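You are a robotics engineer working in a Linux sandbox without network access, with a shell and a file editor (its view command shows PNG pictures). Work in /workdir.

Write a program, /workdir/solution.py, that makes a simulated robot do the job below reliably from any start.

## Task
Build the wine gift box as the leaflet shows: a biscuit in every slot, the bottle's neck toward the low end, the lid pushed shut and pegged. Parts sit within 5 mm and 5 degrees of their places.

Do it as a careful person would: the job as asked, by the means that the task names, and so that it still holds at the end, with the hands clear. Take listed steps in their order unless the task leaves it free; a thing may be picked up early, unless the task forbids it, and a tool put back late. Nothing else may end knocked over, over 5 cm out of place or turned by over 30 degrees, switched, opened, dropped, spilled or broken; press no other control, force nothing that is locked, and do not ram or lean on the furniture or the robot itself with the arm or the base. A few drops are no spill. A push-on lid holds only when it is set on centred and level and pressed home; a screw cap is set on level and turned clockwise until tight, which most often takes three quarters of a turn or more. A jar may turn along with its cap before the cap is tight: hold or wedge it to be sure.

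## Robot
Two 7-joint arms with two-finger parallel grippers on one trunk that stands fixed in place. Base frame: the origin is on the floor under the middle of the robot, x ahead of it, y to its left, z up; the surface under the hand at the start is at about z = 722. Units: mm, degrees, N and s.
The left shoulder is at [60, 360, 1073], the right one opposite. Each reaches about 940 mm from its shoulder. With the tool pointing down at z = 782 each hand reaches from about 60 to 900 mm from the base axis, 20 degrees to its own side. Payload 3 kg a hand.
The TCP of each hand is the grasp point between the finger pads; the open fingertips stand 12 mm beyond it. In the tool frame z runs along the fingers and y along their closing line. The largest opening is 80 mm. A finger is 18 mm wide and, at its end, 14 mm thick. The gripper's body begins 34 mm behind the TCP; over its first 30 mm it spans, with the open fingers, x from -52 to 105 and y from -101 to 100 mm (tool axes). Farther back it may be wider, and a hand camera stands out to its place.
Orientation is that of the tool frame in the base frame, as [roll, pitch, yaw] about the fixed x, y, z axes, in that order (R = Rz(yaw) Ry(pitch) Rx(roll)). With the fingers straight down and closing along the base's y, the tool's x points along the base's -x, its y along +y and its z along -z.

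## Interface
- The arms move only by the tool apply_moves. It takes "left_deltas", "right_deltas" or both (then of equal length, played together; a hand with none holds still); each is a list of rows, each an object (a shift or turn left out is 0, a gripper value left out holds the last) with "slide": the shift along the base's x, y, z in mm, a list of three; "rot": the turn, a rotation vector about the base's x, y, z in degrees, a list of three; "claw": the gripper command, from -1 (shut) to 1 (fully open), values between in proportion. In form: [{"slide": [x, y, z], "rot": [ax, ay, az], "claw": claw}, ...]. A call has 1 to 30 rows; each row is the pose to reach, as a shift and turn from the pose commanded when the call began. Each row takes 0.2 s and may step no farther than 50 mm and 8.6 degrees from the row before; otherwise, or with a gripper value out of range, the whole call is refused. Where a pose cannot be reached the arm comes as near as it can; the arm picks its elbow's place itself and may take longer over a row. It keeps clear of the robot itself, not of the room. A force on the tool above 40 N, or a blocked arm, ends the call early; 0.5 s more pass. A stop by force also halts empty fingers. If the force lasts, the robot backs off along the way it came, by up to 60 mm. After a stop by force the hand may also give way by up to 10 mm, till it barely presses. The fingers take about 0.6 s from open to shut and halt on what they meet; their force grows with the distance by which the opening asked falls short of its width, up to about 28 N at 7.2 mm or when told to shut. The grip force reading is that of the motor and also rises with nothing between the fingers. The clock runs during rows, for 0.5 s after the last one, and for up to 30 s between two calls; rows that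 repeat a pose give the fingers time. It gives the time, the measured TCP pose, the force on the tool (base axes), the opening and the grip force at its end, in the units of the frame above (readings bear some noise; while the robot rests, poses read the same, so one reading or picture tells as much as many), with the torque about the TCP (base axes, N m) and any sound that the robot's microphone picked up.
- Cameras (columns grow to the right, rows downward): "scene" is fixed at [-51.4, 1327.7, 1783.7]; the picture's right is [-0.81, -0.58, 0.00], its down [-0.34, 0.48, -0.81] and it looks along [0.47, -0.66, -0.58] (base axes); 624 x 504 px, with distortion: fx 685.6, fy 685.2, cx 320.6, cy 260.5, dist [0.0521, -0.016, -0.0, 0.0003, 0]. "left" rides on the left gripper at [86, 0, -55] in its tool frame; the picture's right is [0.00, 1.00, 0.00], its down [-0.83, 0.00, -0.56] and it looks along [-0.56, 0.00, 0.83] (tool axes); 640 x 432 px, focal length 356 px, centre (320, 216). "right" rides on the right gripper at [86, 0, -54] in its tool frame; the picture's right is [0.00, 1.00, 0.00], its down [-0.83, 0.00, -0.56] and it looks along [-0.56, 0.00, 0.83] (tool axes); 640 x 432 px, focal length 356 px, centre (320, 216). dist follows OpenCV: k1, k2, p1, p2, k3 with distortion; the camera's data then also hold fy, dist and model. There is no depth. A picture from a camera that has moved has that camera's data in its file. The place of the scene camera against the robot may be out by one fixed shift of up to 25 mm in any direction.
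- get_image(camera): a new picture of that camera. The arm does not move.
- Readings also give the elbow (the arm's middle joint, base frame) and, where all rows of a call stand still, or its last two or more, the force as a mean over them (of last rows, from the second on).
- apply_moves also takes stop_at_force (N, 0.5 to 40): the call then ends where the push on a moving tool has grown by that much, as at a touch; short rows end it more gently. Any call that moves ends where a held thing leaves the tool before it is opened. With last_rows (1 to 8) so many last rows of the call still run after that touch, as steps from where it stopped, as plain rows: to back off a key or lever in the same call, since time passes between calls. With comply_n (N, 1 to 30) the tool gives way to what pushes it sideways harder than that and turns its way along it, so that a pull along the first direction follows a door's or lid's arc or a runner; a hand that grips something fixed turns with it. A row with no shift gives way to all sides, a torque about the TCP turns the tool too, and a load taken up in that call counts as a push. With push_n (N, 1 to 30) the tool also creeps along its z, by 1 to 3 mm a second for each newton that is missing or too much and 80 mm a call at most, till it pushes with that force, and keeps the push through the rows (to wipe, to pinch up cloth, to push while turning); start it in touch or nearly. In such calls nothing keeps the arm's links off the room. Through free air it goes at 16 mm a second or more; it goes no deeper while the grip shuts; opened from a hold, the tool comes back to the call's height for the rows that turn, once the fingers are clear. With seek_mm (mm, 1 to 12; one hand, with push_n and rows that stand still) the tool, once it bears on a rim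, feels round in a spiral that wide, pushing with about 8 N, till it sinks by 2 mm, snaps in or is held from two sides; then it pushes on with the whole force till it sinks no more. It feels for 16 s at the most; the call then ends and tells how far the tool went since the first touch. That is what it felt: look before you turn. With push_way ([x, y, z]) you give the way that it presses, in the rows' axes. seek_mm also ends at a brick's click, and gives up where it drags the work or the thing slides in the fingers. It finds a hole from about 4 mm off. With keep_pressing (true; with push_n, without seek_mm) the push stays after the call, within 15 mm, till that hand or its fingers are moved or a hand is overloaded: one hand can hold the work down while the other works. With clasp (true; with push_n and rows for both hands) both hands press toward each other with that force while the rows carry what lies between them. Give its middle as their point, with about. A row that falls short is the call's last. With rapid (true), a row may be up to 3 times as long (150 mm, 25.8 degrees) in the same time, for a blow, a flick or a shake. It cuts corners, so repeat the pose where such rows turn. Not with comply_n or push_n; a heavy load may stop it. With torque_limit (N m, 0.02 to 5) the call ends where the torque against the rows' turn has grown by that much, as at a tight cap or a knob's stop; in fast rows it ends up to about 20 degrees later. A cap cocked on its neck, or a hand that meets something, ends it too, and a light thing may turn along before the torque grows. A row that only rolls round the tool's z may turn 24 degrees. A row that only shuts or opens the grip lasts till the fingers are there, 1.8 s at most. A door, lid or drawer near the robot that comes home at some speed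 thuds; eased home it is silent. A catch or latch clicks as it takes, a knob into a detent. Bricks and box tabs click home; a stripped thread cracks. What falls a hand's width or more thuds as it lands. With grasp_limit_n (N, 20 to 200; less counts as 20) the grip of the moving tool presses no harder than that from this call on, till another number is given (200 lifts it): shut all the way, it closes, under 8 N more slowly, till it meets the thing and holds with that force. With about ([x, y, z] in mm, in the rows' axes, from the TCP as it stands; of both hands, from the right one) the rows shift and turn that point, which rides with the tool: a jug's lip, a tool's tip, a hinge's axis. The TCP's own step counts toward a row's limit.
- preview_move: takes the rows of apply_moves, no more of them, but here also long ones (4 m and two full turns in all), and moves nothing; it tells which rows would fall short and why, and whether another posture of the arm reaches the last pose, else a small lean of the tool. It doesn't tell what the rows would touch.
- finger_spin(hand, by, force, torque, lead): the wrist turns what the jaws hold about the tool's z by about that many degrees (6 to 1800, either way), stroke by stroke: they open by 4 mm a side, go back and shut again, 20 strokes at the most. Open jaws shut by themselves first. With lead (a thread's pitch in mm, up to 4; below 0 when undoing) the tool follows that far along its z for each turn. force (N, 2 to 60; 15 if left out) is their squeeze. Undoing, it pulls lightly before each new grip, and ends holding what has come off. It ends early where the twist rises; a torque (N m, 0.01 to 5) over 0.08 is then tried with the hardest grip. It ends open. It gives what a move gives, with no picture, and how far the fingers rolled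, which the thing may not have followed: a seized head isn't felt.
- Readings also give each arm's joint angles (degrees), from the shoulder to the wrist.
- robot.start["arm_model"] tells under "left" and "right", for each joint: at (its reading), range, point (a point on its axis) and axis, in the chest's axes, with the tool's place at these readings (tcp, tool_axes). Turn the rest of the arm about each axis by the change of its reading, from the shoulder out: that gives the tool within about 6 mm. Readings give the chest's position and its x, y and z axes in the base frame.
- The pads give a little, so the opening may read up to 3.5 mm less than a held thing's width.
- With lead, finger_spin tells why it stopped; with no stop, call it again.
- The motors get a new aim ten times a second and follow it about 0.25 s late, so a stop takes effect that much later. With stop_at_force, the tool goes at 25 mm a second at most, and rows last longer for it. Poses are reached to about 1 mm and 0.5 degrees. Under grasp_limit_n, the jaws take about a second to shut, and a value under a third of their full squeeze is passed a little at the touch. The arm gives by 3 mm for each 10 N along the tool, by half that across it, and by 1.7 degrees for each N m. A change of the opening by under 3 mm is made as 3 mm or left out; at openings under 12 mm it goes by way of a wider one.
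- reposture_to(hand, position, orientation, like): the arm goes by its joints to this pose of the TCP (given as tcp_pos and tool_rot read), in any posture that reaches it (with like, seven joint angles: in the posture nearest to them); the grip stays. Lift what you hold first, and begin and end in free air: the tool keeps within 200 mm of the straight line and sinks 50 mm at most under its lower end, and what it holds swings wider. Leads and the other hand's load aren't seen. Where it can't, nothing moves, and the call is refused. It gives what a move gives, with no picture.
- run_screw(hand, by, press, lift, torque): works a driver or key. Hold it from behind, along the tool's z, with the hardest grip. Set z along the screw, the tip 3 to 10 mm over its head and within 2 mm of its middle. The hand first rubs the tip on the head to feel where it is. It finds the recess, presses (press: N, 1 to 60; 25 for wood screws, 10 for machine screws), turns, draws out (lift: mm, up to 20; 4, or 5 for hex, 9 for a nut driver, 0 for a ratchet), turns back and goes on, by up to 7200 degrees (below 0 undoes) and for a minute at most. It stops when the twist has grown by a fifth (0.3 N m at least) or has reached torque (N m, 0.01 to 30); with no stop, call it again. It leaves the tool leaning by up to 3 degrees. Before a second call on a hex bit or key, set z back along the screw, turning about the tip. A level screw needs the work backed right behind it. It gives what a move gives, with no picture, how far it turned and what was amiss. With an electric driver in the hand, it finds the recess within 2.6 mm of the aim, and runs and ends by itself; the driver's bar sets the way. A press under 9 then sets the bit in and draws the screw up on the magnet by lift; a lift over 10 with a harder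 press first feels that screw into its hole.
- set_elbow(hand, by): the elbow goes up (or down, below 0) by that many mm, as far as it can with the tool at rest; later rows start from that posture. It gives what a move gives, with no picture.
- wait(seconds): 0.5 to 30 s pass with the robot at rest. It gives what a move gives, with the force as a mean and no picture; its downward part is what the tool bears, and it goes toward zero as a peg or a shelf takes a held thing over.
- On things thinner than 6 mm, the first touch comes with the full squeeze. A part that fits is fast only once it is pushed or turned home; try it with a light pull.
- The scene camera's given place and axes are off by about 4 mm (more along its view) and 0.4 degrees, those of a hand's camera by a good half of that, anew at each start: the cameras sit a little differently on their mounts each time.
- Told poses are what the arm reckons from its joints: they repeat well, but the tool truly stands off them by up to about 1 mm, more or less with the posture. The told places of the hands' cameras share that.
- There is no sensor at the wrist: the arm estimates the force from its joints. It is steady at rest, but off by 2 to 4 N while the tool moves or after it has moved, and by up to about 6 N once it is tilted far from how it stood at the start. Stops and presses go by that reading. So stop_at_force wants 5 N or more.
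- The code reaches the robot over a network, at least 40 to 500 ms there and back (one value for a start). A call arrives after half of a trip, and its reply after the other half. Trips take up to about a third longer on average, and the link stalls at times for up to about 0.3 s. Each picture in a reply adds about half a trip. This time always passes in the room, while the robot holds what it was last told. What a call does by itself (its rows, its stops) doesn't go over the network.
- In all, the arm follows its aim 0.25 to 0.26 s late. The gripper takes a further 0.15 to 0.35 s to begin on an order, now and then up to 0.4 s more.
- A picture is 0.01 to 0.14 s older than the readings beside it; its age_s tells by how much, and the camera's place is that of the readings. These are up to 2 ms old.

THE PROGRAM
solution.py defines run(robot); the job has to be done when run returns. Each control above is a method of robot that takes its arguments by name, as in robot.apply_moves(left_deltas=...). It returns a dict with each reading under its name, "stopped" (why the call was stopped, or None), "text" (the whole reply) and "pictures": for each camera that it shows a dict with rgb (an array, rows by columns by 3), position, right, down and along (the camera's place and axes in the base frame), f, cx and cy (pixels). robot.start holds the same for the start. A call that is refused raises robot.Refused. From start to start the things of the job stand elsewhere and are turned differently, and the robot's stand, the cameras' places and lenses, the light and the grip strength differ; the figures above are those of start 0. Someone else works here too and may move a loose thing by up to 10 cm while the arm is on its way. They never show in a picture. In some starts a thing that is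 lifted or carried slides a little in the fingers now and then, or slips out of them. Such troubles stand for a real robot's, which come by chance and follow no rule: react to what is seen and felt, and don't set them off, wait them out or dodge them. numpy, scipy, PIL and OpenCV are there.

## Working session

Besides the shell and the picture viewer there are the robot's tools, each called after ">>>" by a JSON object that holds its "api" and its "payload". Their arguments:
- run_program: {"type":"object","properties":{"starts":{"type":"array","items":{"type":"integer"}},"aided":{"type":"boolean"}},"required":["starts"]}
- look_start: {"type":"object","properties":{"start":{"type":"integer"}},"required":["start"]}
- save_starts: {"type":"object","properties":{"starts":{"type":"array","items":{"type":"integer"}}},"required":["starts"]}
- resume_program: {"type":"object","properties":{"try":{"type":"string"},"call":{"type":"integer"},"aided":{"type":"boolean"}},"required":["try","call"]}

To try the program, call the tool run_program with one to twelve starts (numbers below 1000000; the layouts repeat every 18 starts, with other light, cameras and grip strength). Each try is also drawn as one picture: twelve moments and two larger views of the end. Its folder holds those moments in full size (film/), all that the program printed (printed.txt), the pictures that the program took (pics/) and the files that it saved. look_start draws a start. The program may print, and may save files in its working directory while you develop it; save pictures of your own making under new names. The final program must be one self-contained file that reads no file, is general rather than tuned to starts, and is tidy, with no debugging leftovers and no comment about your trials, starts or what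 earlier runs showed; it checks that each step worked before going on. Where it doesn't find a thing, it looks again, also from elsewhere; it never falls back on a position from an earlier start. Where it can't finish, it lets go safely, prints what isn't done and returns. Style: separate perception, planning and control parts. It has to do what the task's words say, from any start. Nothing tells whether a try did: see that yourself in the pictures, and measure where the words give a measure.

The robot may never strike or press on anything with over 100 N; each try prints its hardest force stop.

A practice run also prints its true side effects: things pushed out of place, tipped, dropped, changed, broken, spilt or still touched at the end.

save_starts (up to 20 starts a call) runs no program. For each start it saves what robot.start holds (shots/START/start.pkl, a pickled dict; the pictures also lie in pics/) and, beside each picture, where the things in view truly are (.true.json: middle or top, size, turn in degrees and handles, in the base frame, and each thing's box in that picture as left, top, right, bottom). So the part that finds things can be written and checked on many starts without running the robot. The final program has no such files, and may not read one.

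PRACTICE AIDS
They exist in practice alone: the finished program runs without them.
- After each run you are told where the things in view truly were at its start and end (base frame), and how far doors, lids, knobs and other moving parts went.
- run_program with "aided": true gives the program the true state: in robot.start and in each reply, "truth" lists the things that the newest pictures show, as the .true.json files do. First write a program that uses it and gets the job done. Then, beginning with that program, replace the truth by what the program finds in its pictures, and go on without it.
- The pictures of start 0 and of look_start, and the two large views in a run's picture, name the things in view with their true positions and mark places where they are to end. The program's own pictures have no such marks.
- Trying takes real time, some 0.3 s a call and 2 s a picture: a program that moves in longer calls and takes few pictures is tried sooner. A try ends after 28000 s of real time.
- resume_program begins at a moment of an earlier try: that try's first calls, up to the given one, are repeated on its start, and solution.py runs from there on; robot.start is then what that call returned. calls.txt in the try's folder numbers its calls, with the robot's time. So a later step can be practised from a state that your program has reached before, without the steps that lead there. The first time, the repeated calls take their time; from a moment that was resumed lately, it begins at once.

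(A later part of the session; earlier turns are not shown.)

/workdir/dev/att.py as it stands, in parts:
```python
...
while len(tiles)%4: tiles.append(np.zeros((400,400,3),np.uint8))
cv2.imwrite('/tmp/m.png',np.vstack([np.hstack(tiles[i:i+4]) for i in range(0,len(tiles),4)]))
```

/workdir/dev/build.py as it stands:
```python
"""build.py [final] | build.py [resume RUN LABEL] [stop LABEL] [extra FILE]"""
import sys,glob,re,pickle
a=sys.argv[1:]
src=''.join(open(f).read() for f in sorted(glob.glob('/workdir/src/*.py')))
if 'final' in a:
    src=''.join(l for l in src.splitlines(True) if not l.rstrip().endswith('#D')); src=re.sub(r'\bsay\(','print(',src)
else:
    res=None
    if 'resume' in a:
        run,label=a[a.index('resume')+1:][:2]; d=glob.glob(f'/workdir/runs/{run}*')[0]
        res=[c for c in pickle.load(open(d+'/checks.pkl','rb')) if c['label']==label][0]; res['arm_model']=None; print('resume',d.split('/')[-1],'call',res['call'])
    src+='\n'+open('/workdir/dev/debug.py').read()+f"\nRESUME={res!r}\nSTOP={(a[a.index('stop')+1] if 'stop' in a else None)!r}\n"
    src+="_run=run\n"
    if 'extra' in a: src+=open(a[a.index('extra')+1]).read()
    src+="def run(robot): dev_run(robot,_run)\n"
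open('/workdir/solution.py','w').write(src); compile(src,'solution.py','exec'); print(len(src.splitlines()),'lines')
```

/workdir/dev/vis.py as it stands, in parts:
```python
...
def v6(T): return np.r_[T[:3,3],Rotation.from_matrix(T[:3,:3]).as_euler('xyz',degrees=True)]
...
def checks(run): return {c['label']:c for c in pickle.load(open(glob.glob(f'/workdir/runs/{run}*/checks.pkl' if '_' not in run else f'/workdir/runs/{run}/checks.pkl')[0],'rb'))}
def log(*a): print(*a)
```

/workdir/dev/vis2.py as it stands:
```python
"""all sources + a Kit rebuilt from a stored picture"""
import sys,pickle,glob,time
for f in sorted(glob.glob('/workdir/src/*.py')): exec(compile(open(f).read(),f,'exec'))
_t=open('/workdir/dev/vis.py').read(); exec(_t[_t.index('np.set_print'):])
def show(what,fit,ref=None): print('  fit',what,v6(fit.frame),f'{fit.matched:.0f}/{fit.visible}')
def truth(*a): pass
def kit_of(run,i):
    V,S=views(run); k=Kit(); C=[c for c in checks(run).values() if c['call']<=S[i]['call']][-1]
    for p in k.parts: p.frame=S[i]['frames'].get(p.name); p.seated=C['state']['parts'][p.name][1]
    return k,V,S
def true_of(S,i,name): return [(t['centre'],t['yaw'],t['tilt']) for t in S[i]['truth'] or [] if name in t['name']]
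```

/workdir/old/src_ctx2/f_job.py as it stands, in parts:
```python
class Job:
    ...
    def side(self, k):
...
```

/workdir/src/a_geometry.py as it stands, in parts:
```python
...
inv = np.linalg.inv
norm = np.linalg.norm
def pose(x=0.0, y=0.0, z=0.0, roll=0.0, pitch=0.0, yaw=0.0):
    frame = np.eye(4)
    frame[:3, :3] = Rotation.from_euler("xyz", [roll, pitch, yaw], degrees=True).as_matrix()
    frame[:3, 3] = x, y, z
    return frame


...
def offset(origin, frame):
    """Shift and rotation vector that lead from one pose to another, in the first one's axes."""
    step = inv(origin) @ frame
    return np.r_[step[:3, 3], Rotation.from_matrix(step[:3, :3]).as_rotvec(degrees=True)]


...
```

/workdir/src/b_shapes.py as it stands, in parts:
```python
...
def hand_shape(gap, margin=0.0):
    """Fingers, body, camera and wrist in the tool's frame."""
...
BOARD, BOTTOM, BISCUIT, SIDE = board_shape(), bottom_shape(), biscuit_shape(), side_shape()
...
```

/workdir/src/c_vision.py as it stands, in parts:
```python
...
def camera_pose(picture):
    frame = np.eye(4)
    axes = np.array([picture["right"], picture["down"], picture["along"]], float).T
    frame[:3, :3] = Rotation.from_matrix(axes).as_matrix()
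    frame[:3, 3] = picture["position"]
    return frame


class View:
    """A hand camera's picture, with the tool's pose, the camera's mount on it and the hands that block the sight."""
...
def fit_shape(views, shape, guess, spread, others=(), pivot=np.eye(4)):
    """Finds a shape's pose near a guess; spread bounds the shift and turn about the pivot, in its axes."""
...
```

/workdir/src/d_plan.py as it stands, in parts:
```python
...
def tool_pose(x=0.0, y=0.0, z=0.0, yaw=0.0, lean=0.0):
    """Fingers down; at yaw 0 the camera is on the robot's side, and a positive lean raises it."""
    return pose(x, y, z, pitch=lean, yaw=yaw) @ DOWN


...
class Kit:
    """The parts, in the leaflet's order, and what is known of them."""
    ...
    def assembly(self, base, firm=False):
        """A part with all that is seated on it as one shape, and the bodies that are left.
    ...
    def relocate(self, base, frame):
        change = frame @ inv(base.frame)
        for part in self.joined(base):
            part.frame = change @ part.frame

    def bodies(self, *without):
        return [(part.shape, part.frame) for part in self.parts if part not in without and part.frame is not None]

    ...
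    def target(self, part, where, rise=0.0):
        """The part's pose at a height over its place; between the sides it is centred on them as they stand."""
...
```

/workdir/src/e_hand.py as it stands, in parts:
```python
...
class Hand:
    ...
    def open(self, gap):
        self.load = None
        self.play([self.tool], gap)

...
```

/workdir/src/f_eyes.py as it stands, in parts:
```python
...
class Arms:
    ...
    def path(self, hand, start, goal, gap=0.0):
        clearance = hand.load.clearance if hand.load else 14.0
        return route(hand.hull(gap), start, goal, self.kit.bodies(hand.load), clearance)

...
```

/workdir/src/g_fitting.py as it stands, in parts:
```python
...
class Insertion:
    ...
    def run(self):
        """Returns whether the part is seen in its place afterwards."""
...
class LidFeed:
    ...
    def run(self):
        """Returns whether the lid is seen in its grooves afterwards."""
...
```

View /workdir/runs/036_start109/film.png

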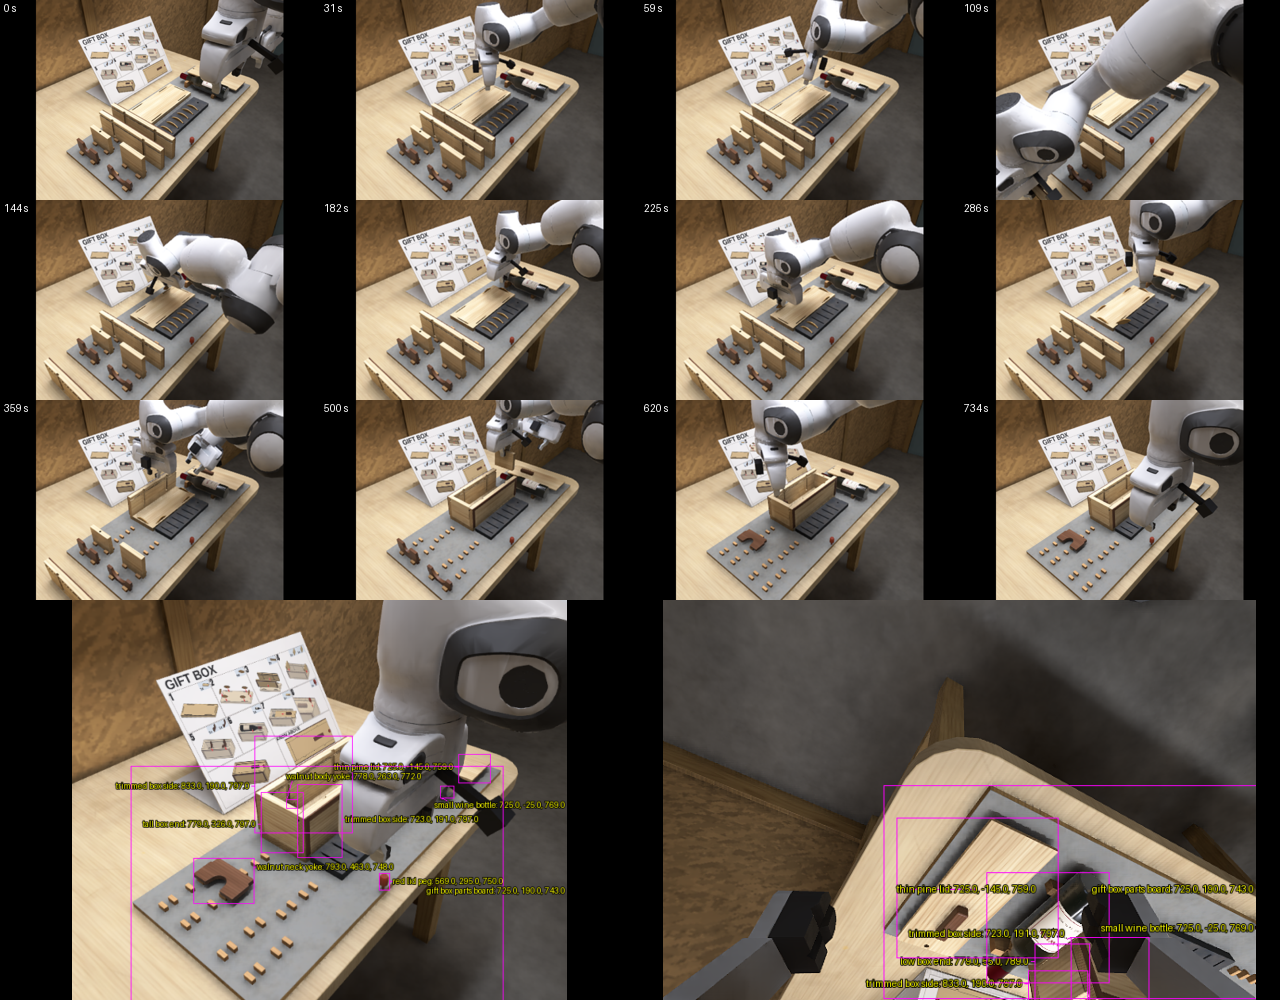

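View /workdir/runs/036_start105/film.png

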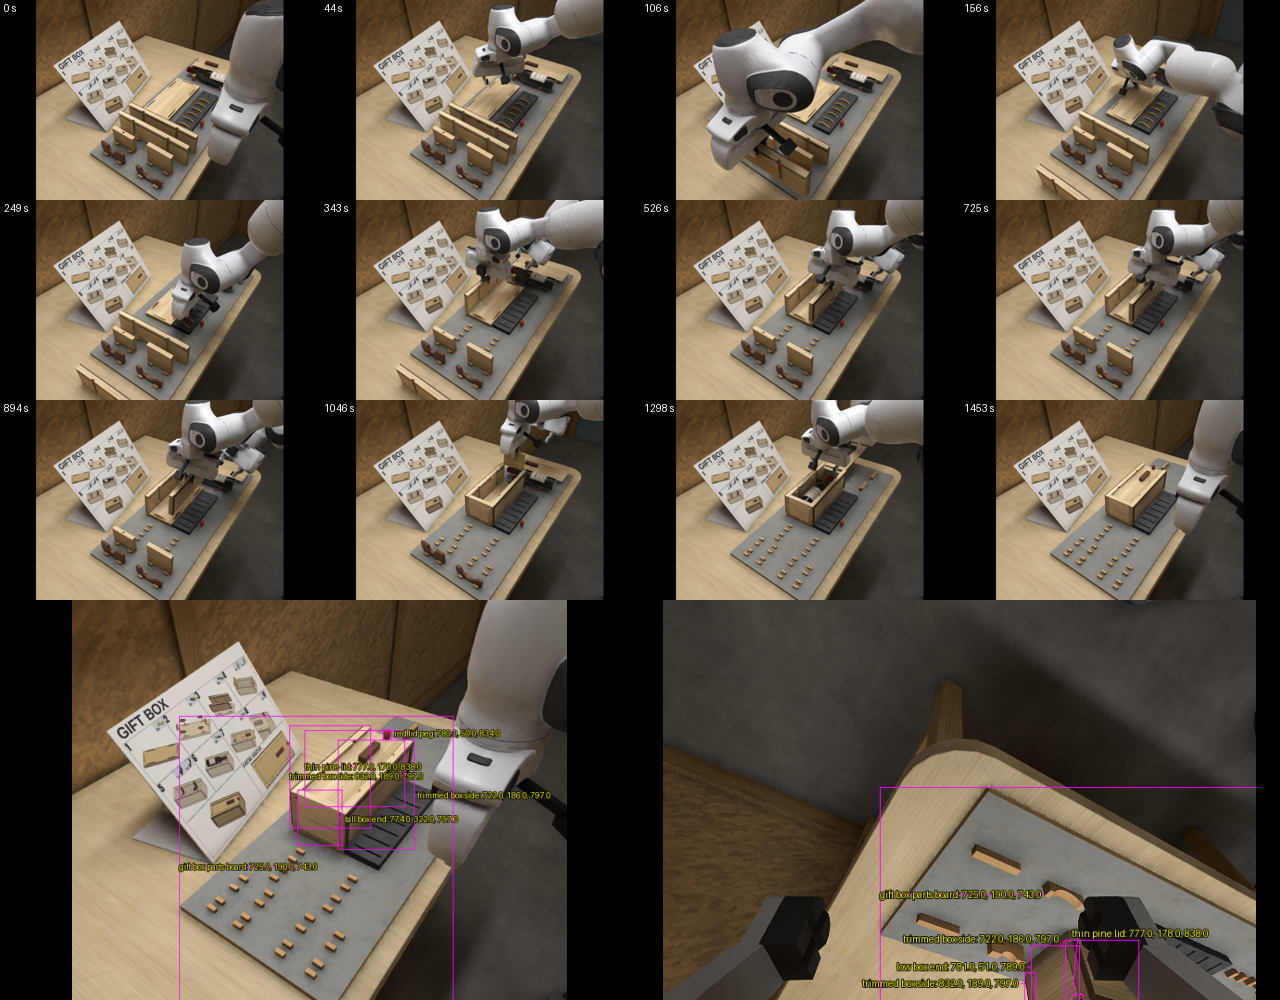

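```bash
cd /workdir; python3 dev/build.py
```

```text
2026 lines
```

>>> {"api": "run_program", "payload": {"starts": [105,107], "aided": true}}

```text
start 105: the program ran to its end; ended at 889 s after 514 calls; force stops 0; side effects: none; picture: runs/037_start105/film.png
truly, at the start (base frame, mm): beech biscuit middle [675.0, 305.0, 749.0], turned 0.0 degrees; beech biscuit middle [675.0, 271.0, 749.0], turned 0.0 degrees; beech biscuit middle [675.0, 237.0, 749.0], turned 0.0 degrees; beech biscuit middle [675.0, 203.0, 749.0], turned 0.0 degrees; beech biscuit middle [675.0, 169.0, 749.0], turned 0.0 degrees; beech biscuit middle [675.0, 135.0, 749.0], turned 0.0 degrees; trimmed box side middle [725.0, 384.0, 779.0], turned 0.0 degrees; trimmed box side middle [725.0, 439.0, 779.0], turned 0.0 degrees; tall box end middle [650.0, 498.0, 779.0], turned 0.0 degrees; low box end middle [800.0, 498.0, 771.0], turned 0.0 degrees; walnut body yoke middle [650.0, 555.0, 754.0], turned 0.0 degrees; walnut neck yoke middle [800.0, 555.0, 761.0], turned 0.0 degrees; small wine bottle middle [725.0, -25.0, 769.0], turned 0.0 degrees; thin pine lid middle [725.0, -145.0, 759.0], turned 0.0 degrees; red lid peg middle [619.0, 262.0, 750.0], turned 11.0 degrees; gift box parts board middle [725.0, 190.0, 743.0], turned -90.0 degrees
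truly, at the end (base frame, mm): trimmed box side middle [723.0, 188.0, 797.0], turned -89.0 degrees; trimmed box side middle [833.0, 190.0, 797.0], turned 90.0 degrees; tall box end middle [777.0, 324.0, 797.0], turned 1.0 degrees; low box end middle [779.0, 53.0, 789.0], turned 0.0 degrees; thin pine lid middle [777.0, 180.0, 838.0], turned -89.0 degrees; red lid peg middle [779.0, 53.0, 834.0], turned 13.0 degrees; gift box parts board middle [725.0, 190.0, 743.0], turned -90.0 degrees
The box is built.
real 1178 calls 514 pictures 150

start 107: the program ran to its end; ended at 848 s after 530 calls; force stops 0; side effects: none; picture: runs/037_start107/film.png
truly, at the start (base frame, mm): beech biscuit middle [675.0, 305.0, 749.0], turned 0.0 degrees; beech biscuit middle [675.0, 271.0, 749.0], turned 0.0 degrees; beech biscuit middle [675.0, 237.0, 749.0], turned 0.0 degrees; beech biscuit middle [675.0, 203.0, 749.0], turned 0.0 degrees; beech biscuit middle [675.0, 169.0, 749.0], turned 0.0 degrees; beech biscuit middle [675.0, 135.0, 749.0], turned 0.0 degrees; trimmed box side middle [725.0, 384.0, 779.0], turned 0.0 degrees; trimmed box side middle [725.0, 439.0, 779.0], turned 0.0 degrees; tall box end middle [650.0, 498.0, 779.0], turned 0.0 degrees; low box end middle [800.0, 498.0, 771.0], turned 0.0 degrees; walnut body yoke middle [650.0, 555.0, 754.0], turned 0.0 degrees; walnut neck yoke middle [800.0, 555.0, 761.0], turned 0.0 degrees; small wine bottle middle [725.0, -25.0, 769.0], turned 0.0 degrees; thin pine lid middle [725.0, -145.0, 759.0], turned 0.0 degrees; red lid peg middle [681.0, 347.0, 750.0], turned 170.0 degrees; gift box parts board middle [725.0, 190.0, 743.0], turned -90.0 degrees
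truly, at the end (base frame, mm): trimmed box side middle [723.0, 188.0, 797.0], turned -89.0 degrees; trimmed box side middle [833.0, 190.0, 797.0], turned 91.0 degrees; tall box end middle [777.0, 325.0, 797.0], turned 1.0 degrees; low box end middle [780.0, 54.0, 789.0], turned 1.0 degrees; thin pine lid middle [777.0, 182.0, 838.0], turned -89.0 degrees; red lid peg middle [780.0, 54.0, 834.0], turned -169.0 degrees; gift box parts board middle [725.0, 190.0, 743.0], turned -90.0 degrees
The box is built.
real 1156 calls 530 pictures 154
```

```bash
cd /workdir; for s in 105 107; do grep '^==\|^>>' runs/037_start$s/log.txt | sed 's/ at call / /; s/ t=.*//; s/== //' | tr '\n' ';'; echo; done
```

```text
survey 46;clear 60;pull 69;biscuit_1 88;biscuit_2 107;biscuit_3 126;biscuit_4 145;biscuit_5 164;biscuit_6 183;far_side 212;near_side 241;tall_end 278;low_end 315;body_yoke 353;neck_yoke 391;bottle 419;start_lid 461;shut_lid 475;peg 504;last_check 513;>> The box is built.;
survey 46;clear 60;pull 69;biscuit_1 88;biscuit_2 107;biscuit_3 126;biscuit_4 145;biscuit_5 164;biscuit_6 183;far_side 212;near_side 246;tall_end 283;low_end 320;body_yoke 358;neck_yoke 396;bottle 424;start_lid 464;shut_lid 491;peg 520;last_check 529;>> The box is built.;
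```

```bash
cd /workdir; ls runs/036_start105/pics | grep png | sed -n '40,110p' | sed 's/.png//; s/_left/l/; s/_right/r/' | tr '\n' ' '; echo; sed -n '205,250p' runs/036_start105/calls.txt | awk '{printf "%s:%s:%s ", $1,$2,substr($4,1,3)}'; echo; ls runs/036_start107/pics | grep png | sed 's/.png//; s/_left/l/; s/_right/r/' | tr '\n' ' '
```

```text
183l 187l 193l 196l 204l 207l 214l 217l 226l 230l 231r 234l 235r 239l 240r 244l 245r 249l 250r 254l 264l 267l 268r 271l 272r 276l 277r 282l 283r 287l 288r 291l 292r 294l 295r 300l 301r 305l 306r 309l 310r 312l 313r 318l 319r 323l 324r 328l 329r 333l 334r 338l 339r 341l 342r 345l 346r 348l 349r 352l 353r 355l 356r 360l 361r 365l 366r 368l 369r 372l 373r 
205:337.3:app 206:337.5:get 207:337.8:get 208:340.5:app 209:342.6:app 210:342.8:get 211:343.1:get 212:346.3:app 213:348.5:app 214:350.5:app 215:350.7:get 216:351.1:get 217:355.6:app 218:355.8:pre 219:360.6:app 220:360.7:get 221:362.0:app 222:363.9:app 223:365.1:app 224:366.2:app 225:368.1:app 226:375.4:app 227:382.0:app 228:382.2:get 229:383.0:pre 230:386.7:app 231:386.9:get 232:387.3:get 233:390.0:app 234:392.5:app 235:392.7:get 236:393.1:get 237:395.4:app 238:397.5:app 239:399.0:app 240:399.1:get 241:399.5:get 242:402.2:app 243:404.2:app 244:405.7:app 245:405.9:get 246:406.2:get 247:408.6:app 248:410.7:app 249:412.1:app 250:412.3:get 
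000l 000r 000_scene 004l 006l 010l 013l 017l 020l 024l 027l 031l 034l 038l 041l 046l 049l 054r 059l 073l 076l 084l 087l 096l 099l 106l 109l 118l 121l 128l 131l 139l 142l 149l 152l 160l 164l 170l 174l 181l 185l 191l 194l 202l 205l 212l 215l 224l 227l 228r 232l 233r 236l 237r 241l 242r 247l 256l 259l 260r 263l 264r 269l 270r 273l 274r 278l 279r 284l 292l 295l 296r 300l 301r 304l 305r 308l 309r 312l 313r 318l 319r 323l 332l 335l 336r 339l 340r 343l 344r 347l 348r 351l 352r 357l 358r 362l 371l 374l 375r 378l 379r 382l 383r 386l 387r 392l 393r 397l 398r 402l 411l 414l 415r 418l 419r 422l 423r 426l 427r 432l 433r 437l 438r 442l 453l 454r 457l 458r 461l 462r 466l 467r 472r 482l 484l 487l 490l 509l 511l 524l 526l 537l 539l 551l 553l 556l 564l 567l 568r 571l 572r 575l 576r 579l 580r 583l 584r 586l 587r 590l 591r 595l 596r 600l 601r 605l 606r 610l 611r 615l 616r 619l 620r 624l 625r 629l 630r 640l 643l 648l 664l 667l 670l 677l 680l 682r 685l 686r 689l 690r 694l 695r 699l 702l 705l 
```

```bash
cd /workdir; cat > dev/pm.py <<'E'
"""pm.py RUN 123l 124r ... -> /tmp/m.png"""
import sys,cv2,numpy as np
r=sys.argv[1]; ims=[]
for a in sys.argv[2:]:
    im=cv2.imread(f"/workdir/runs/{r}/pics/{int(a[:-1]):03d}_{'left' if a[-1]=='l' else 'right'}.png"); cv2.putText(im,a,(5,20),0,0.6,(0,255,0),2); ims.append(im)
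if len(ims)%2: ims.append(ims[0]*0)
cv2.imwrite('/tmp/m.png',np.vstack([np.hstack(ims[i:i+2]) for i in range(0,len(ims),2)]))
E
python3 dev/pm.py 036_start105 267l 268r 276l 277r 305l 306r; cat runs/036_start105/pics/276_left.json | cut -c1-400
```

```text
{"position": [721.5, 276.3, 901.9], "right": [0.9997, 0.0241, 0.0035], "down": [0.0179, -0.8274, 0.5613], "along": [0.0165, -0.5611, -0.8275], "f": 356.5, "cx": 320.0, "cy": 216.0, "age_s": 0.131}
```

View /tmp/m.png

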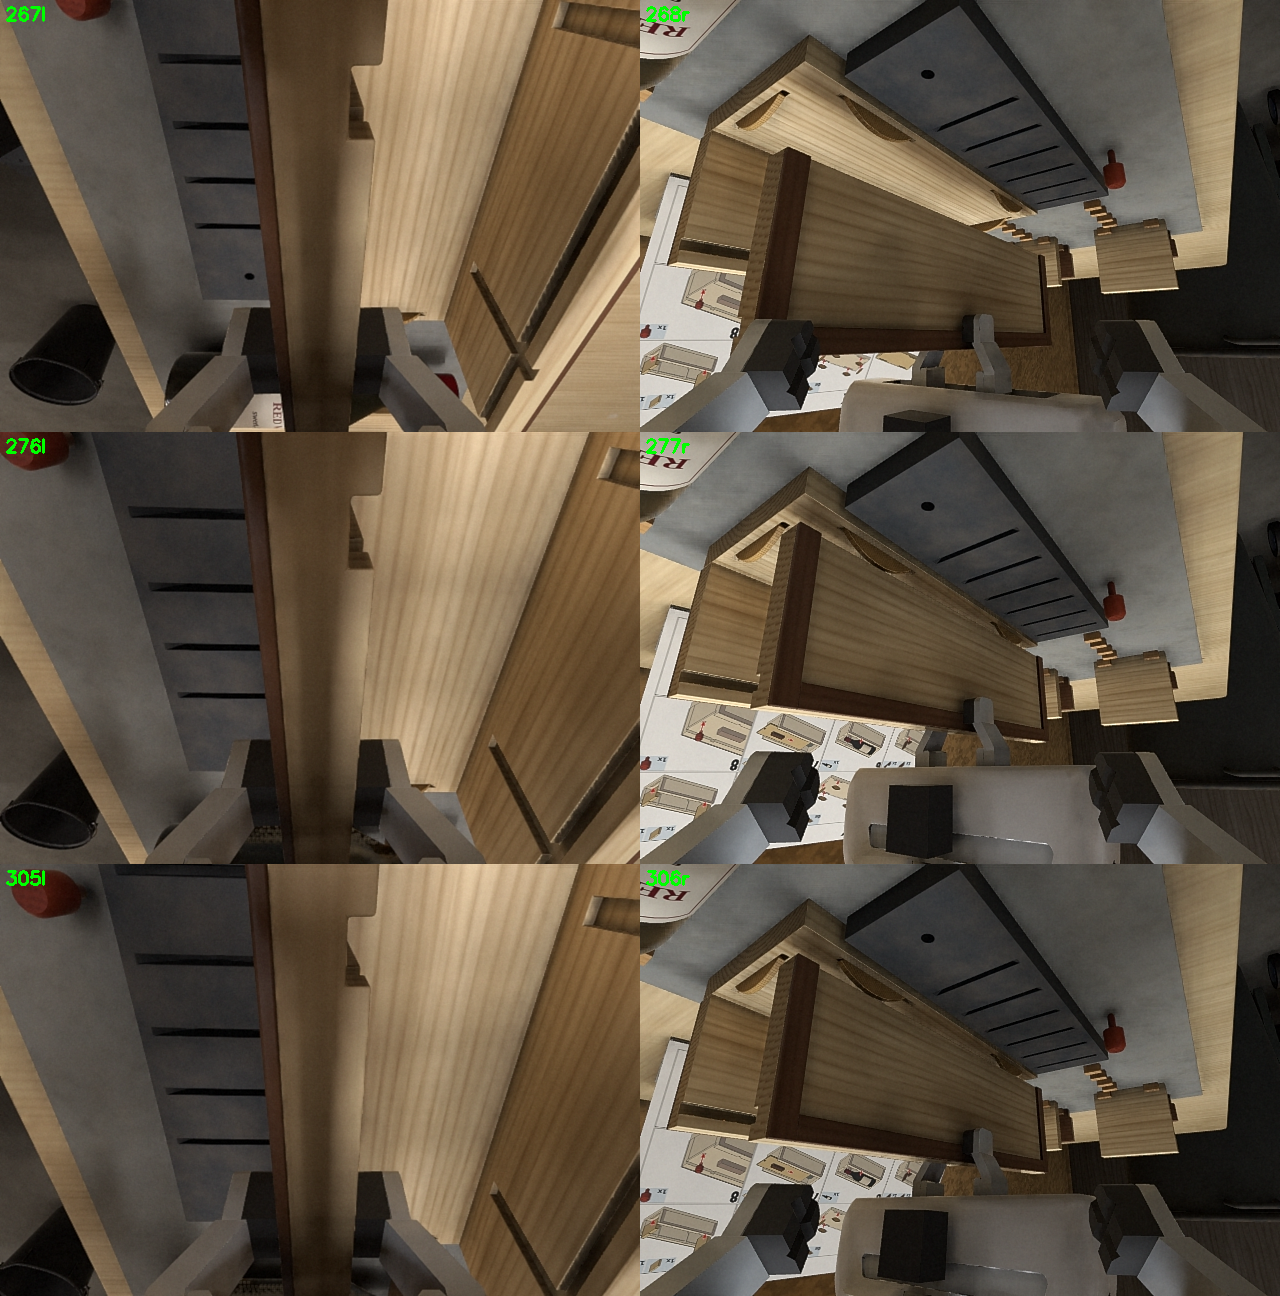

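```bash
cd /workdir; cat > dev/off.py <<'E'
"""views of an unaided run from its pics, with mounts and kit state from a dev run of the same start"""
exec(open('/workdir/dev/vis2.py').read())
import json,os
def pic(run,n,h):
    b=f'/workdir/runs/{run}/pics/{n:03d}_{h}'
    if not os.path.exists(b+'.json'): return None
    p=json.load(open(b+'.json')); p['rgb']=cv2.imread(b+'.png')[...,::-1].copy(); return p
def setup(dev,label):
    C=checks(dev)[label]; k=Kit()
    for p in k.parts: f,p.seated=C['state']['parts'][p.name]; p.frame=np.array(f)
    S=pickle.load(open(f'/workdir/runs/{dev}/shots.pkl','rb')); told={}
    for s in S: told[s['hand']]=inv(s['tool'])@camera_pose(s['picture'])
    return k,{h:np.array(m) for h,m in C['state']['mounts'].items()},told
def view_of(run,n,h,mounts,told,gap,hands=()):
    p=pic(run,n,h)
    if p is None: return None
    tool=camera_pose(p)@inv(told[h]); return View(p,tool,mounts[h],[(hand_shape(gap,margin=2),tool),*hands])
E
cat > /tmp/t4.py <<'E'
exec(open('/workdir/dev/off.py').read())
k,M,T=setup('037_start105','near_side'); run='036_start105'; side=k.sides[1]; side.seated=False
grip=tool_pose(0,-1.25,80)
c=0
for n in range(264,620):
    l=view_of(run,n,'left',M,T,17.5)
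    if l is None or pic(run,n+1,'right') is None: continue
    r=view_of(run,n+1,'right',M,T,80,l.hands)
    side.frame=min((l.tool@pose(yaw=a)@inv(grip) for a in (0,180)),key=lambda f:norm(offset(k.target(side,side.seat),f)[3:]))
    whole,oth=k.assembly(k.bottom)
    f=fit_shape([l],whole,k.bottom.frame,(3,3,1.5,0,0,2),oth); k.relocate(k.bottom,f.frame)
    g=fit_shape([r],whole,k.bottom.frame,(3,3,3,.6,.6,.6),oth); r.mount=inv(r.tool)@k.bottom.frame@inv(g.frame)@r.camera
    s=fit_shape([l,r],SIDE,side.frame,(4,1.5,4,2,3,2),k.bodies(side))
    c+=1
    if c<22 or c%6==0 or n>590: print(n,'bot',v6(f.frame)[[0,1,5]].round(1),f'{f.matched:.0f}/{f.visible}','tool',offset(k.target(side,side.seat),side.frame).round(1),'side',offset(k.target(side,side.seat),s.frame).round(1),f'{s.matched:.0f}/{s.visible}')
E
python3 /tmp/t4.py 2>&1 | tr -s ' '
```

```text
267 bot [777.5 190.3 -88.8] 99/104 tool [ 0.3 -0.6 48.7 -0. -0.2 0.1] side [ 1.1 0.4 49.1 0.4 -0.1 0.5] 102/110
271 bot [777.8 190.2 -88.8] 45/52 tool [-1.5 0.3 15.4 -0. -0.2 0.1] side [-0.3 1. 16.2 0.2 -0.1 0.5] 103/114
276 bot [778.1 190.1 -88.7] 46/53 tool [-2.2 -0.2 15.4 0.2 -0. 0.1] side [ 0.1 0.2 16.4 0.1 -0.5 0.5] 105/114
282 bot [777.8 190.6 -88.7] 45/51 tool [-2.9 0.7 14.6 0.1 0.7 0.1] side [ 0.4 0.9 14.5 0.1 -0.1 0.3] 85/114
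287 bot [777.5 190.1 -88.7] 49/51 tool [-3.8 0.3 14.9 0.2 1.4 0. ] side [ 0.4 0.7 16. 0.2 -0.8 0.4] 103/114
291 bot [777.5 191. -88.7] 39/40 tool [-4.3 0.9 6.6 0.2 1.8 0.1] side [ 1.2 1.6 8.5 0.3 -1.6 0.5] 104/114
294 bot [777.4 190.8 -88.7] 43/47 tool [-6.4 1. 14. 0. 3.5 0. ] side [-0.8 1.6 15.6 0.1 -0. 0.4] 103/115
300 bot [777.6 190.5 -88.7] 45/47 tool [-7.2 0.9 14.4 0. 3.5 0. ] side [ 0. 1.3 15.8 0. -0.8 0.4] 100/114
305 bot [777.6 190.2 -88.7] 45/47 tool [-7.5 0.6 14.2 0.1 4.2 -0. ] side [-4.3 0.5 10.5 0.2 4.2 -0.2] 62/145
309 bot [777.8 190.4 -88.7] 36/36 tool [-8.1 0. 6.8 0.1 5.7 -0.2] side [-1.7 0.8 8.1 0.2 2. 0.3] 121/133
312 bot [777.8 190.2 -88.7] 45/47 tool [-6.8 0.9 14.1 0.1 3.6 0. ] side [-0.4 1.2 15.4 -0. 0. 0.4] 98/114
318 bot [777.6 190.3 -88.7] 45/47 tool [-6.7 0. 14.3 0.1 3.6 0. ] side [-2.4 0.2 10.9 0.2 3. 0. ] 75/137
323 bot [777.6 190.1 -88.6] 45/47 tool [-6.6 1. 14.4 0.2 4.3 -0. ] side [-1.8 1.1 10.3 0.4 3.3 -0.1] 66/141
328 bot [777.5 190.3 -88.6] 45/46 tool [-9.5 0.4 14.4 0.1 5.1 -0.1] side [-3.9 0.4 10.7 0.2 3.6 -0.2] 66/140
333 bot [777.5 190.2 -88.6] 44/45 tool [-10.4 -0.8 14.8 -0. 6. -0.1] side [-7.3 -0.7 12.6 0. 6.9 -0.6] 55/146
338 bot [777.7 190. -88.7] 38/38 tool [-11.1 -0.3 7.1 0.3 7.3 -0.2] side [-2.5 0.7 8.4 0.4 2. 0.5] 118/133
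341 bot [777.4 189.9 -88.7] 44/45 tool [-10.1 0.7 14.1 -0.1 5.4 -0.1] side [-5. 0.5 11.1 -0.2 4.3 -0.3] 61/143
345 bot [777.6 190.1 -88.7] 39/39 tool [-9.5 1.3 7.2 0.1 5.1 -0.1] side [-3.9 1.4 3. 0.3 4.4 -0.4] 53/137
348 bot [777.6 190. -88.6] 44/45 tool [-12.4 -1.1 15.1 -0.2 6.5 -0.1] side [-8.6 -1.1 12.9 -0.2 7.4 -0.2] 54/146
352 bot [777.6 190. -88.6] 39/39 tool [-12.4 0.8 7.5 0.3 6.2 -0.1] side [-8.3 0.9 4.9 0.5 7.1 -0.1] 42/132
355 bot [777.5 190. -88.6] 43/43 tool [-12.4 -0.6 14.9 0.1 7.7 0.1] side [-7. 0.1 11.8 0.6 6.5 0. ] 53/143
368 bot [777.9 190. -88.6] 41/41 tool [-16.3 -0.7 14.4 0.1 9.6 0.1] side [-11. -0.5 11.4 0.2 8.3 -0.4] 57/144
392 bot [777.6 189.9 -88.6] 35/35 tool [-15.7 0.1 7.6 0.2 10.6 -0.1] side [-9.3 0.2 4.3 0.3 9.4 -0.2] 44/131
415 bot [777.9 189.7 -88.6] 39/39 tool [-21.3 0.3 15. -0. 12.5 -0. ] side [-19.9 0.1 10.7 -0.1 14.4 -1.1] 39/127
469 bot [777.4 190.3 -88.6] 45/49 tool [-3.9 0.2 14.2 -0.1 1.1 0. ] side [ 0.4 0.6 15.4 -0.2 -1.1 0.5] 100/114
497 bot [777.7 189.5 -88.5] 46/47 tool [-11.1 1.3 15.2 0.1 5.8 -0. ] side [-6.4 1.5 12.4 0.2 6.5 -0.5] 56/143
528 bot [777.6 189.2 -88.5] 43/43 tool [-18.3 0.3 14. 0.3 10.2 -0.1] side [-15.8 0.6 8.8 0.5 8.6 -0.6] 46/148
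549 bot [777.5 188.9 -88.4] 38/38 tool [-26.6 -0.6 16.5 -0.2 16.1 -0.1] side [-25.7 -0.5 13.7 -0.3 14.9 -1.2] 37/121
574 bot [777.6 188.7 -88.3] 38/38 tool [-30.8 1.9 16.9 -0. 19.9 0.2] side [-32.3 1.7 14.8 -0.4 19. -1.1] 36/110
592 bot [777.6 188.7 -88.3] 36/36 tool [-33. 1.1 17.3 -0.1 20.4 -0. ] side [-33.5 0.6 13.7 -0.6 19.6 -1.3] 35/109
597 bot [777.6 188.7 -88.3] 36/36 tool [-31.4 -0.3 17.3 -0.1 20.4 0. ] side [-30.9 -0.6 14.3 -0.6 19. -1.3] 34/110
```

```bash
cd /workdir; cat > /tmp/t5.py <<'E'
exec(open('/workdir/dev/vis2.py').read())
import re,multiprocessing as mp
def one(run):
    out=[]; L=open(f'/workdir/runs/{run}/log.txt').read().splitlines(); last=[]; held=None; pair=None
    for l in L:
        m=re.match(r'#\d+ picture (\d+) right',l)
        if m: last.append(int(m[1]))
        if l.strip().startswith('miss'): pair=last[-1] if last else None
        if 'attempt' in l and '_side' in l:
            w=l.split(); i=pair-1
            k,V,S=kit_of(run,i); side=k.sides['near' in w[1]]; side.seated=False
            lv,rv=V[i],V[i+1]; whole,oth=k.assembly(k.bottom)
            f=fit_shape([lv],whole,k.bottom.frame,(3,3,1.5,0,0,2),oth); k.relocate(k.bottom,f.frame)
            g=fit_shape([rv],whole,k.bottom.frame,(3,3,3,.6,.6,.6),oth); rv.mount=inv(rv.tool)@k.bottom.frame@inv(g.frame)@rv.camera
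            s=fit_shape([lv,rv],SIDE,side.frame,(4,1.5,4,2,3,2),k.bodies(side))
            d=offset(side.frame,s.frame)
            out.append(f"{run[-3:]} {w[1][:1]} ok{w[3]} at y{float(w[5]):5.2f} yaw{float(w[9]):5.2f} | seen-assumed y{d[1]:5.2f} roll{d[3]:5.2f} yaw{d[5]:5.2f} | h {w[11]} {w[12]}")
    return out
runs=[os.path.basename(r) for r in sorted(glob.glob('/workdir/runs/031_*')+glob.glob('/workdir/runs/037_*')+glob.glob('/workdir/runs/030_*'))] if (os:=__import__('os')) else 0
with mp.Pool(6) as p:
    R=[x for o in p.map(one,runs) for x in o]
for a,b in zip(R[::2],R[1::2]+['']): print(a,'  ||  ',b)
E
nproc; timeout 550 python3 /tmp/t5.py 2>&1 | sed 's/seen-assumed/d/g'
```

```text
2
```

```bash
cd /workdir; pkill -f t5.py; free -g | head -2; grep -n "def views" -A8 dev/vis.py; ls -la runs/031_start71/shots.pkl
```

```text
               total        used        free      shared  buff/cache   available
Mem:               3           0           3           0           0           3
31:def views(run):
32-    S=pickle.load(open(glob.glob(f'/workdir/runs/{run}*/shots.pkl' if '_' not in run else f'/workdir/runs/{run}/shots.pkl')[0],'rb'))
33-    return [View(s['picture'],s['tool'],s['mount'],[(hand_shape(g,2),t) for g,t in s.get('hands',[(s['gap'],s['tool'])])]) for s in S],S
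34-def checks(run): return {c['label']:c for c in pickle.load(open(glob.glob(f'/workdir/runs/{run}*/checks.pkl' if '_' not in run else f'/workdir/runs/{run}/checks.pkl')[0],'rb'))}
35-def log(*a): print(*a)
-rw-r--r-- 1 agent agent 130938943 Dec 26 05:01 runs/031_start71/shots.pkl
```

```bash
cd /workdir; df -h /workdir | tail -1; cat >> dev/vis2.py <<'E'
class Run:
    """lazy access to a dev run"""
    def __init__(s,run): s.S=pickle.load(open(f'/workdir/runs/{run}/shots.pkl','rb')); s.C=checks(run); s.L=open(f'/workdir/runs/{run}/log.txt').read().splitlines()
    def view(s,i): x=s.S[i]; return View(x['picture'],x['tool'],x['mount'],[(hand_shape(g,2),t) for g,t in x['hands']])
    def kit(s,i):
        k=Kit(); C=[c for c in s.C.values() if c['call']<=s.S[i]['call']][-1]
        for p in k.parts: p.frame=s.S[i]['frames'].get(p.name); p.seated=C['state']['parts'][p.name][1]
        return k
E
cat > /tmp/t5.py <<'E'
exec(open('/workdir/dev/vis2.py').read())
import re,os
def one(run):
    out=[]; R=Run(run); last=[]; pair=None
    for l in R.L:
        m=re.match(r'#\d+ picture (\d+) right',l)
        if m: last.append(int(m[1]))
        if l.strip().startswith('miss'): pair=last[-1] if last else None
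        if 'attempt' in l and '_side' in l:
            w=l.split(); i=pair-1
            k=R.kit(i); side=k.sides['near' in w[1]]; side.seated=False
            lv,rv=R.view(i),R.view(i+1); whole,oth=k.assembly(k.bottom)
            f=fit_shape([lv],whole,k.bottom.frame,(3,3,1.5,0,0,2),oth); k.relocate(k.bottom,f.frame)
            g=fit_shape([rv],whole,k.bottom.frame,(3,3,3,.6,.6,.6),oth); rv.mount=inv(rv.tool)@k.bottom.frame@inv(g.frame)@rv.camera
            s=fit_shape([lv,rv],SIDE,side.frame,(4,1.5,4,2,3,2),k.bodies(side))
            d=offset(side.frame,s.frame)
            out.append(f"{run[-3:]} {w[1][:1]} ok{w[3]} y{float(w[5]):5.2f} yaw{float(w[9]):5.2f} d y{d[1]:5.2f} r{d[3]:5.2f} yaw{d[5]:5.2f}")
    return out
runs=[os.path.basename(r) for r in sorted(glob.glob('/workdir/runs/031_*')+glob.glob('/workdir/runs/037_*')+glob.glob('/workdir/runs/030_*'))]
for r in runs: print(' | '.join(one(r)),flush=True)
E
timeout 550 python3 /tmp/t5.py 2>&1
```

```text
/dev/vda        252G   18G   64G  22% /
t62 f ok0 y-0.59 yaw 0.03 d y 0.05 r-0.20 yaw-0.05 | t62 f ok0 y-0.18 yaw-0.02 d y-0.04 r-0.28 yaw-0.05 | t62 f ok0 y-0.74 yaw-0.03 d y-0.10 r-0.30 yaw-0.05 | t62 f ok1 y-0.91 yaw-0.03 d y-0.16 r-0.33 yaw-0.08 | t62 n ok1 y 0.76 yaw-0.03 d y 1.12 r 0.32 yaw-0.02
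t63 f ok1 y 0.26 yaw 0.16 d y-0.36 r-0.52 yaw-0.02 | t63 n ok1 y-0.03 yaw-0.08 d y 0.69 r 0.49 yaw-0.14
t64 f ok1 y 0.58 yaw-0.17 d y-0.21 r-0.04 yaw-0.06 | t64 n ok1 y 0.18 yaw 0.14 d y 0.78 r 0.18 yaw-0.03
t65 f ok1 y-0.02 yaw 0.10 d y-0.10 r-0.32 yaw-0.15 | t65 n ok0 y 1.03 yaw 0.21 d y 0.38 r-0.12 yaw-0.61 | t65 n ok0 y-0.13 yaw 0.23 d y 1.28 r 0.42 yaw-0.14 | t65 n ok0 y 0.10 yaw-0.11 d y 1.08 r 0.29 yaw-0.14 | t65 n ok0 y-0.02 yaw-0.06 d y 0.62 r-0.01 yaw-0.24 | t65 n ok0 y 1.25 yaw-0.10 d y 1.18 r 0.33 yaw-0.22 | t65 n ok1 y-0.10 yaw-0.00 d y 1.05 r 0.21 yaw-0.12
t66 f ok1 y 0.05 yaw 0.19 d y-0.16 r-0.36 yaw-0.13 | t66 n ok1 y-0.43 yaw-0.05 d y 1.25 r 0.47 yaw-0.12
t67 f ok1 y-0.20 yaw-0.20 d y 0.27 r 0.00 yaw 0.07 | t67 n ok1 y 0.11 yaw 0.03 d y 1.28 r 0.56 yaw 0.07
t68 f ok1 y-0.03 yaw-0.08 d y-0.36 r-0.47 yaw 0.15
t69 f ok1 y 0.34 yaw 0.14 d y 0.23 r 0.12 yaw-0.03 | t69 n ok1 y-0.15 yaw 0.10 d y 0.67 r 0.25 yaw-0.01

t71 f ok1 y-0.12 yaw 0.06 d y-0.15 r-0.23 yaw 0.16 | t71 n ok1 y 0.20 yaw 0.02 d y 0.69 r 0.15 yaw 0.16
t72 f ok1 y-0.21 yaw-0.27 d y-0.38 r-0.51 yaw 0.08 | t72 n ok1 y 0.64 yaw 0.06 d y 1.01 r 0.43 yaw-0.17
t73 f ok1 y 0.12 yaw 0.18 d y-0.10 r-0.22 yaw-0.15 | t73 n ok1 y-0.30 yaw-0.07 d y 1.05 r 0.44 yaw-0.12
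t74 f ok1 y 0.62 yaw-0.02 d y-0.37 r-0.51 yaw-0.12 | t74 n ok1 y 0.54 yaw 0.10 d y 0.91 r 0.23 yaw-0.15
t75 f ok1 y-0.46 yaw 0.04 d y 0.01 r-0.28 yaw-0.07 | t75 n ok1 y 0.25 yaw 0.06 d y 1.07 r 0.37 yaw-0.05
t76 f ok1 y-0.29 yaw-0.18 d y 0.32 r-0.04 yaw 0.06 | t76 n ok1 y-0.06 yaw-0.19 d y 0.37 r 0.34 yaw-0.42
t77 f ok1 y 0.01 yaw-0.06 d y 0.08 r-0.27 yaw-0.14 | t77 n ok0 y 1.17 yaw 0.19 d y 1.06 r 0.35 yaw-0.19 | t77 n ok0 y 0.74 yaw 0.14 d y 0.86 r 0.24 yaw-0.24 | t77 n ok0 y 1.24 yaw 0.14 d y 1.16 r 0.52 yaw-0.34 | t77 n ok1 y-0.24 yaw 0.24 d y 1.18 r 0.52 yaw-0.31
t78 f ok1 y-0.24 yaw 0.06 d y-0.46 r-0.50 yaw-0.06 | t78 n ok1 y 0.20 yaw 0.08 d y 0.86 r 0.42 yaw-0.30

t80 f ok1 y 0.16 yaw 0.06 d y 0.42 r 0.03 yaw 0.08 | t80 n ok1 y-0.46 yaw-0.14 d y 1.26 r 0.54 yaw 0.11
105 f ok1 y 0.23 yaw-0.16 d y 0.29 r-0.12 yaw 0.35 | 105 n ok1 y-0.62 yaw-0.08 d y 0.28 r-0.02 yaw 0.28
107 f ok1 y 0.07 yaw 0.04 d y 0.33 r-0.06 yaw 0.18 | 107 n ok0 y 0.80 yaw 0.09 d y 0.80 r 0.21 yaw 0.23 | 107 n ok1 y 0.11 yaw-0.04 d y 0.74 r 0.17 yaw 0.19
```

```bash
cd /workdir; cat > /tmp/t5.py <<'E'
exec(open('/workdir/dev/vis2.py').read())
import re,os
def one(run):
    out=[]; R=Run(run); last=[]; pair=None
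    for l in R.L:
        m=re.match(r'#\d+ picture (\d+) right',l)
        if m: last.append(int(m[1]))
        if l.strip().startswith('miss'): pair=last[-1] if last else None
        if 'attempt' in l and '_side' in l:
            w=l.split(); i=pair-1
            k=R.kit(i); side=k.sides['near' in w[1]]; side.seated=False
            lv=R.view(i)
            s=fit_shape([lv],SIDE,side.frame,(0,1,0,0,0,0.8),k.bodies(side))
            d=offset(side.frame,s.frame)
            out.append(f"{w[1][:1]}{w[3]} {float(w[5]):.2f}{d[1]:+.2f} {float(w[9]):.2f}{d[5]:+.2f}")
    return out
runs=[os.path.basename(r) for r in sorted(glob.glob('/workdir/runs/031_*')+glob.glob('/workdir/runs/037_*')+glob.glob('/workdir/runs/030_*'))]
for r in runs: print(r[-3:],' | '.join(one(r)),flush=True)
E
timeout 550 python3 /tmp/t5.py 2>&1; cat > /tmp/t4.py <<'E'
exec(open('/workdir/dev/off.py').read())
k,M,T=setup('037_start105','near_side'); run='036_start105'; side=k.sides[1]; side.seated=False
grip=tool_pose(0,-1.25,80)
for n in (267,271,276,282,287,469):
    l=view_of(run,n,'left',M,T,17.5)
    side.frame=min((l.tool@pose(yaw=a)@inv(grip) for a in (0,180)),key=lambda f:norm(offset(k.target(side,side.seat),f)[3:]))
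    s=fit_shape([l],SIDE,side.frame,(3,1,0,0,2,0.8),k.bodies(side)); print(n,offset(side.frame,s.frame).round(2),s.matched,s.visible)
E
python3 /tmp/t4.py
```

```text
t62 f0 -0.59+0.44 0.03-0.02 | f0 -0.18+0.42 -0.02-0.02 | f0 -0.74+0.41 -0.03-0.03 | f1 -0.91+0.41 -0.03-0.03 | n1 0.76+0.55 -0.03-0.00
t63 f1 0.26+0.46 0.16+0.00 | n1 -0.03+0.42 -0.08+0.00
t64 f1 0.58+0.43 -0.17+0.00 | n1 0.18+0.40 0.14+0.02
t65 f1 -0.02+0.33 0.10-0.14 | n0 1.03+0.34 0.21-0.13 | n0 -0.13+0.72 0.23-0.16 | n0 0.10+0.72 -0.11-0.53 | n0 -0.02+0.56 -0.06+0.22 | n0 1.25+0.68 -0.10+0.27 | n1 -0.10+0.83 -0.00-0.18
t66 f1 0.05+0.42 0.19-0.08 | n1 -0.43+0.49 -0.05-0.11
t67 f1 -0.20+0.28 -0.20+0.12 | n1 0.11+0.30 0.03+0.07
t68 f1 -0.03+0.27 -0.08+0.10
t69 f1 0.34+0.38 0.14+0.07 | n1 -0.15+0.30 0.10+0.06
t70 
t71 f1 -0.12+0.22 0.06+0.20 | n1 0.20+0.41 0.02+0.27
t72 f1 -0.21+0.43 -0.27+0.05 | n1 0.64+0.36 0.06+0.08
t73 f1 0.12+0.28 0.18-0.10 | n1 -0.30+0.40 -0.07-0.10
t74 f1 0.62+0.40 -0.02-0.09 | n1 0.54+0.55 0.10-0.04
t75 f1 -0.46+0.43 0.04-0.04 | n1 0.25+0.38 0.06-0.01
t76 f1 -0.29+0.31 -0.18+0.11 | n1 -0.06+0.30 -0.19+0.05
t77 f1 0.01+0.47 -0.06-0.12 | n0 1.17+0.05 0.19-0.34 | n0 0.74+0.43 0.14-0.16 | n0 1.24+0.49 0.14-0.18 | n1 -0.24+0.44 0.24-0.18
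t78 f1 -0.24+0.42 0.06-0.02 | n1 0.20+0.26 0.08-0.02
t79 
t80 f1 0.16+0.34 0.06+0.10 | n1 -0.46+0.25 -0.14+0.15
105 f1 0.23+0.42 -0.16+0.32 | n1 -0.62+0.30 -0.08+0.33
107 f1 0.07+0.41 0.04+0.20 | n0 0.80+0.40 0.09+0.24 | n1 0.11+0.44 -0.04+0.04
267 [-0.07  0.22 -0.    0.    0.47  0.28] 15.0 20
271 [-0.02  0.23 -0.    0.    0.44  0.29] 15.0 20
276 [ 0.24  0.25 -0.   -0.   -0.02  0.29] 14.69225409535078 20
282 [-0.04  0.23  0.    0.   -0.02  0.12] 14.0 20
287 [-0.13  0.23  0.    0.   -0.11  0.07] 14.090210252283722 20
469 [-0.33  0.29 -0.    0.   -0.39  0.08] 12.296427670033193 20
```

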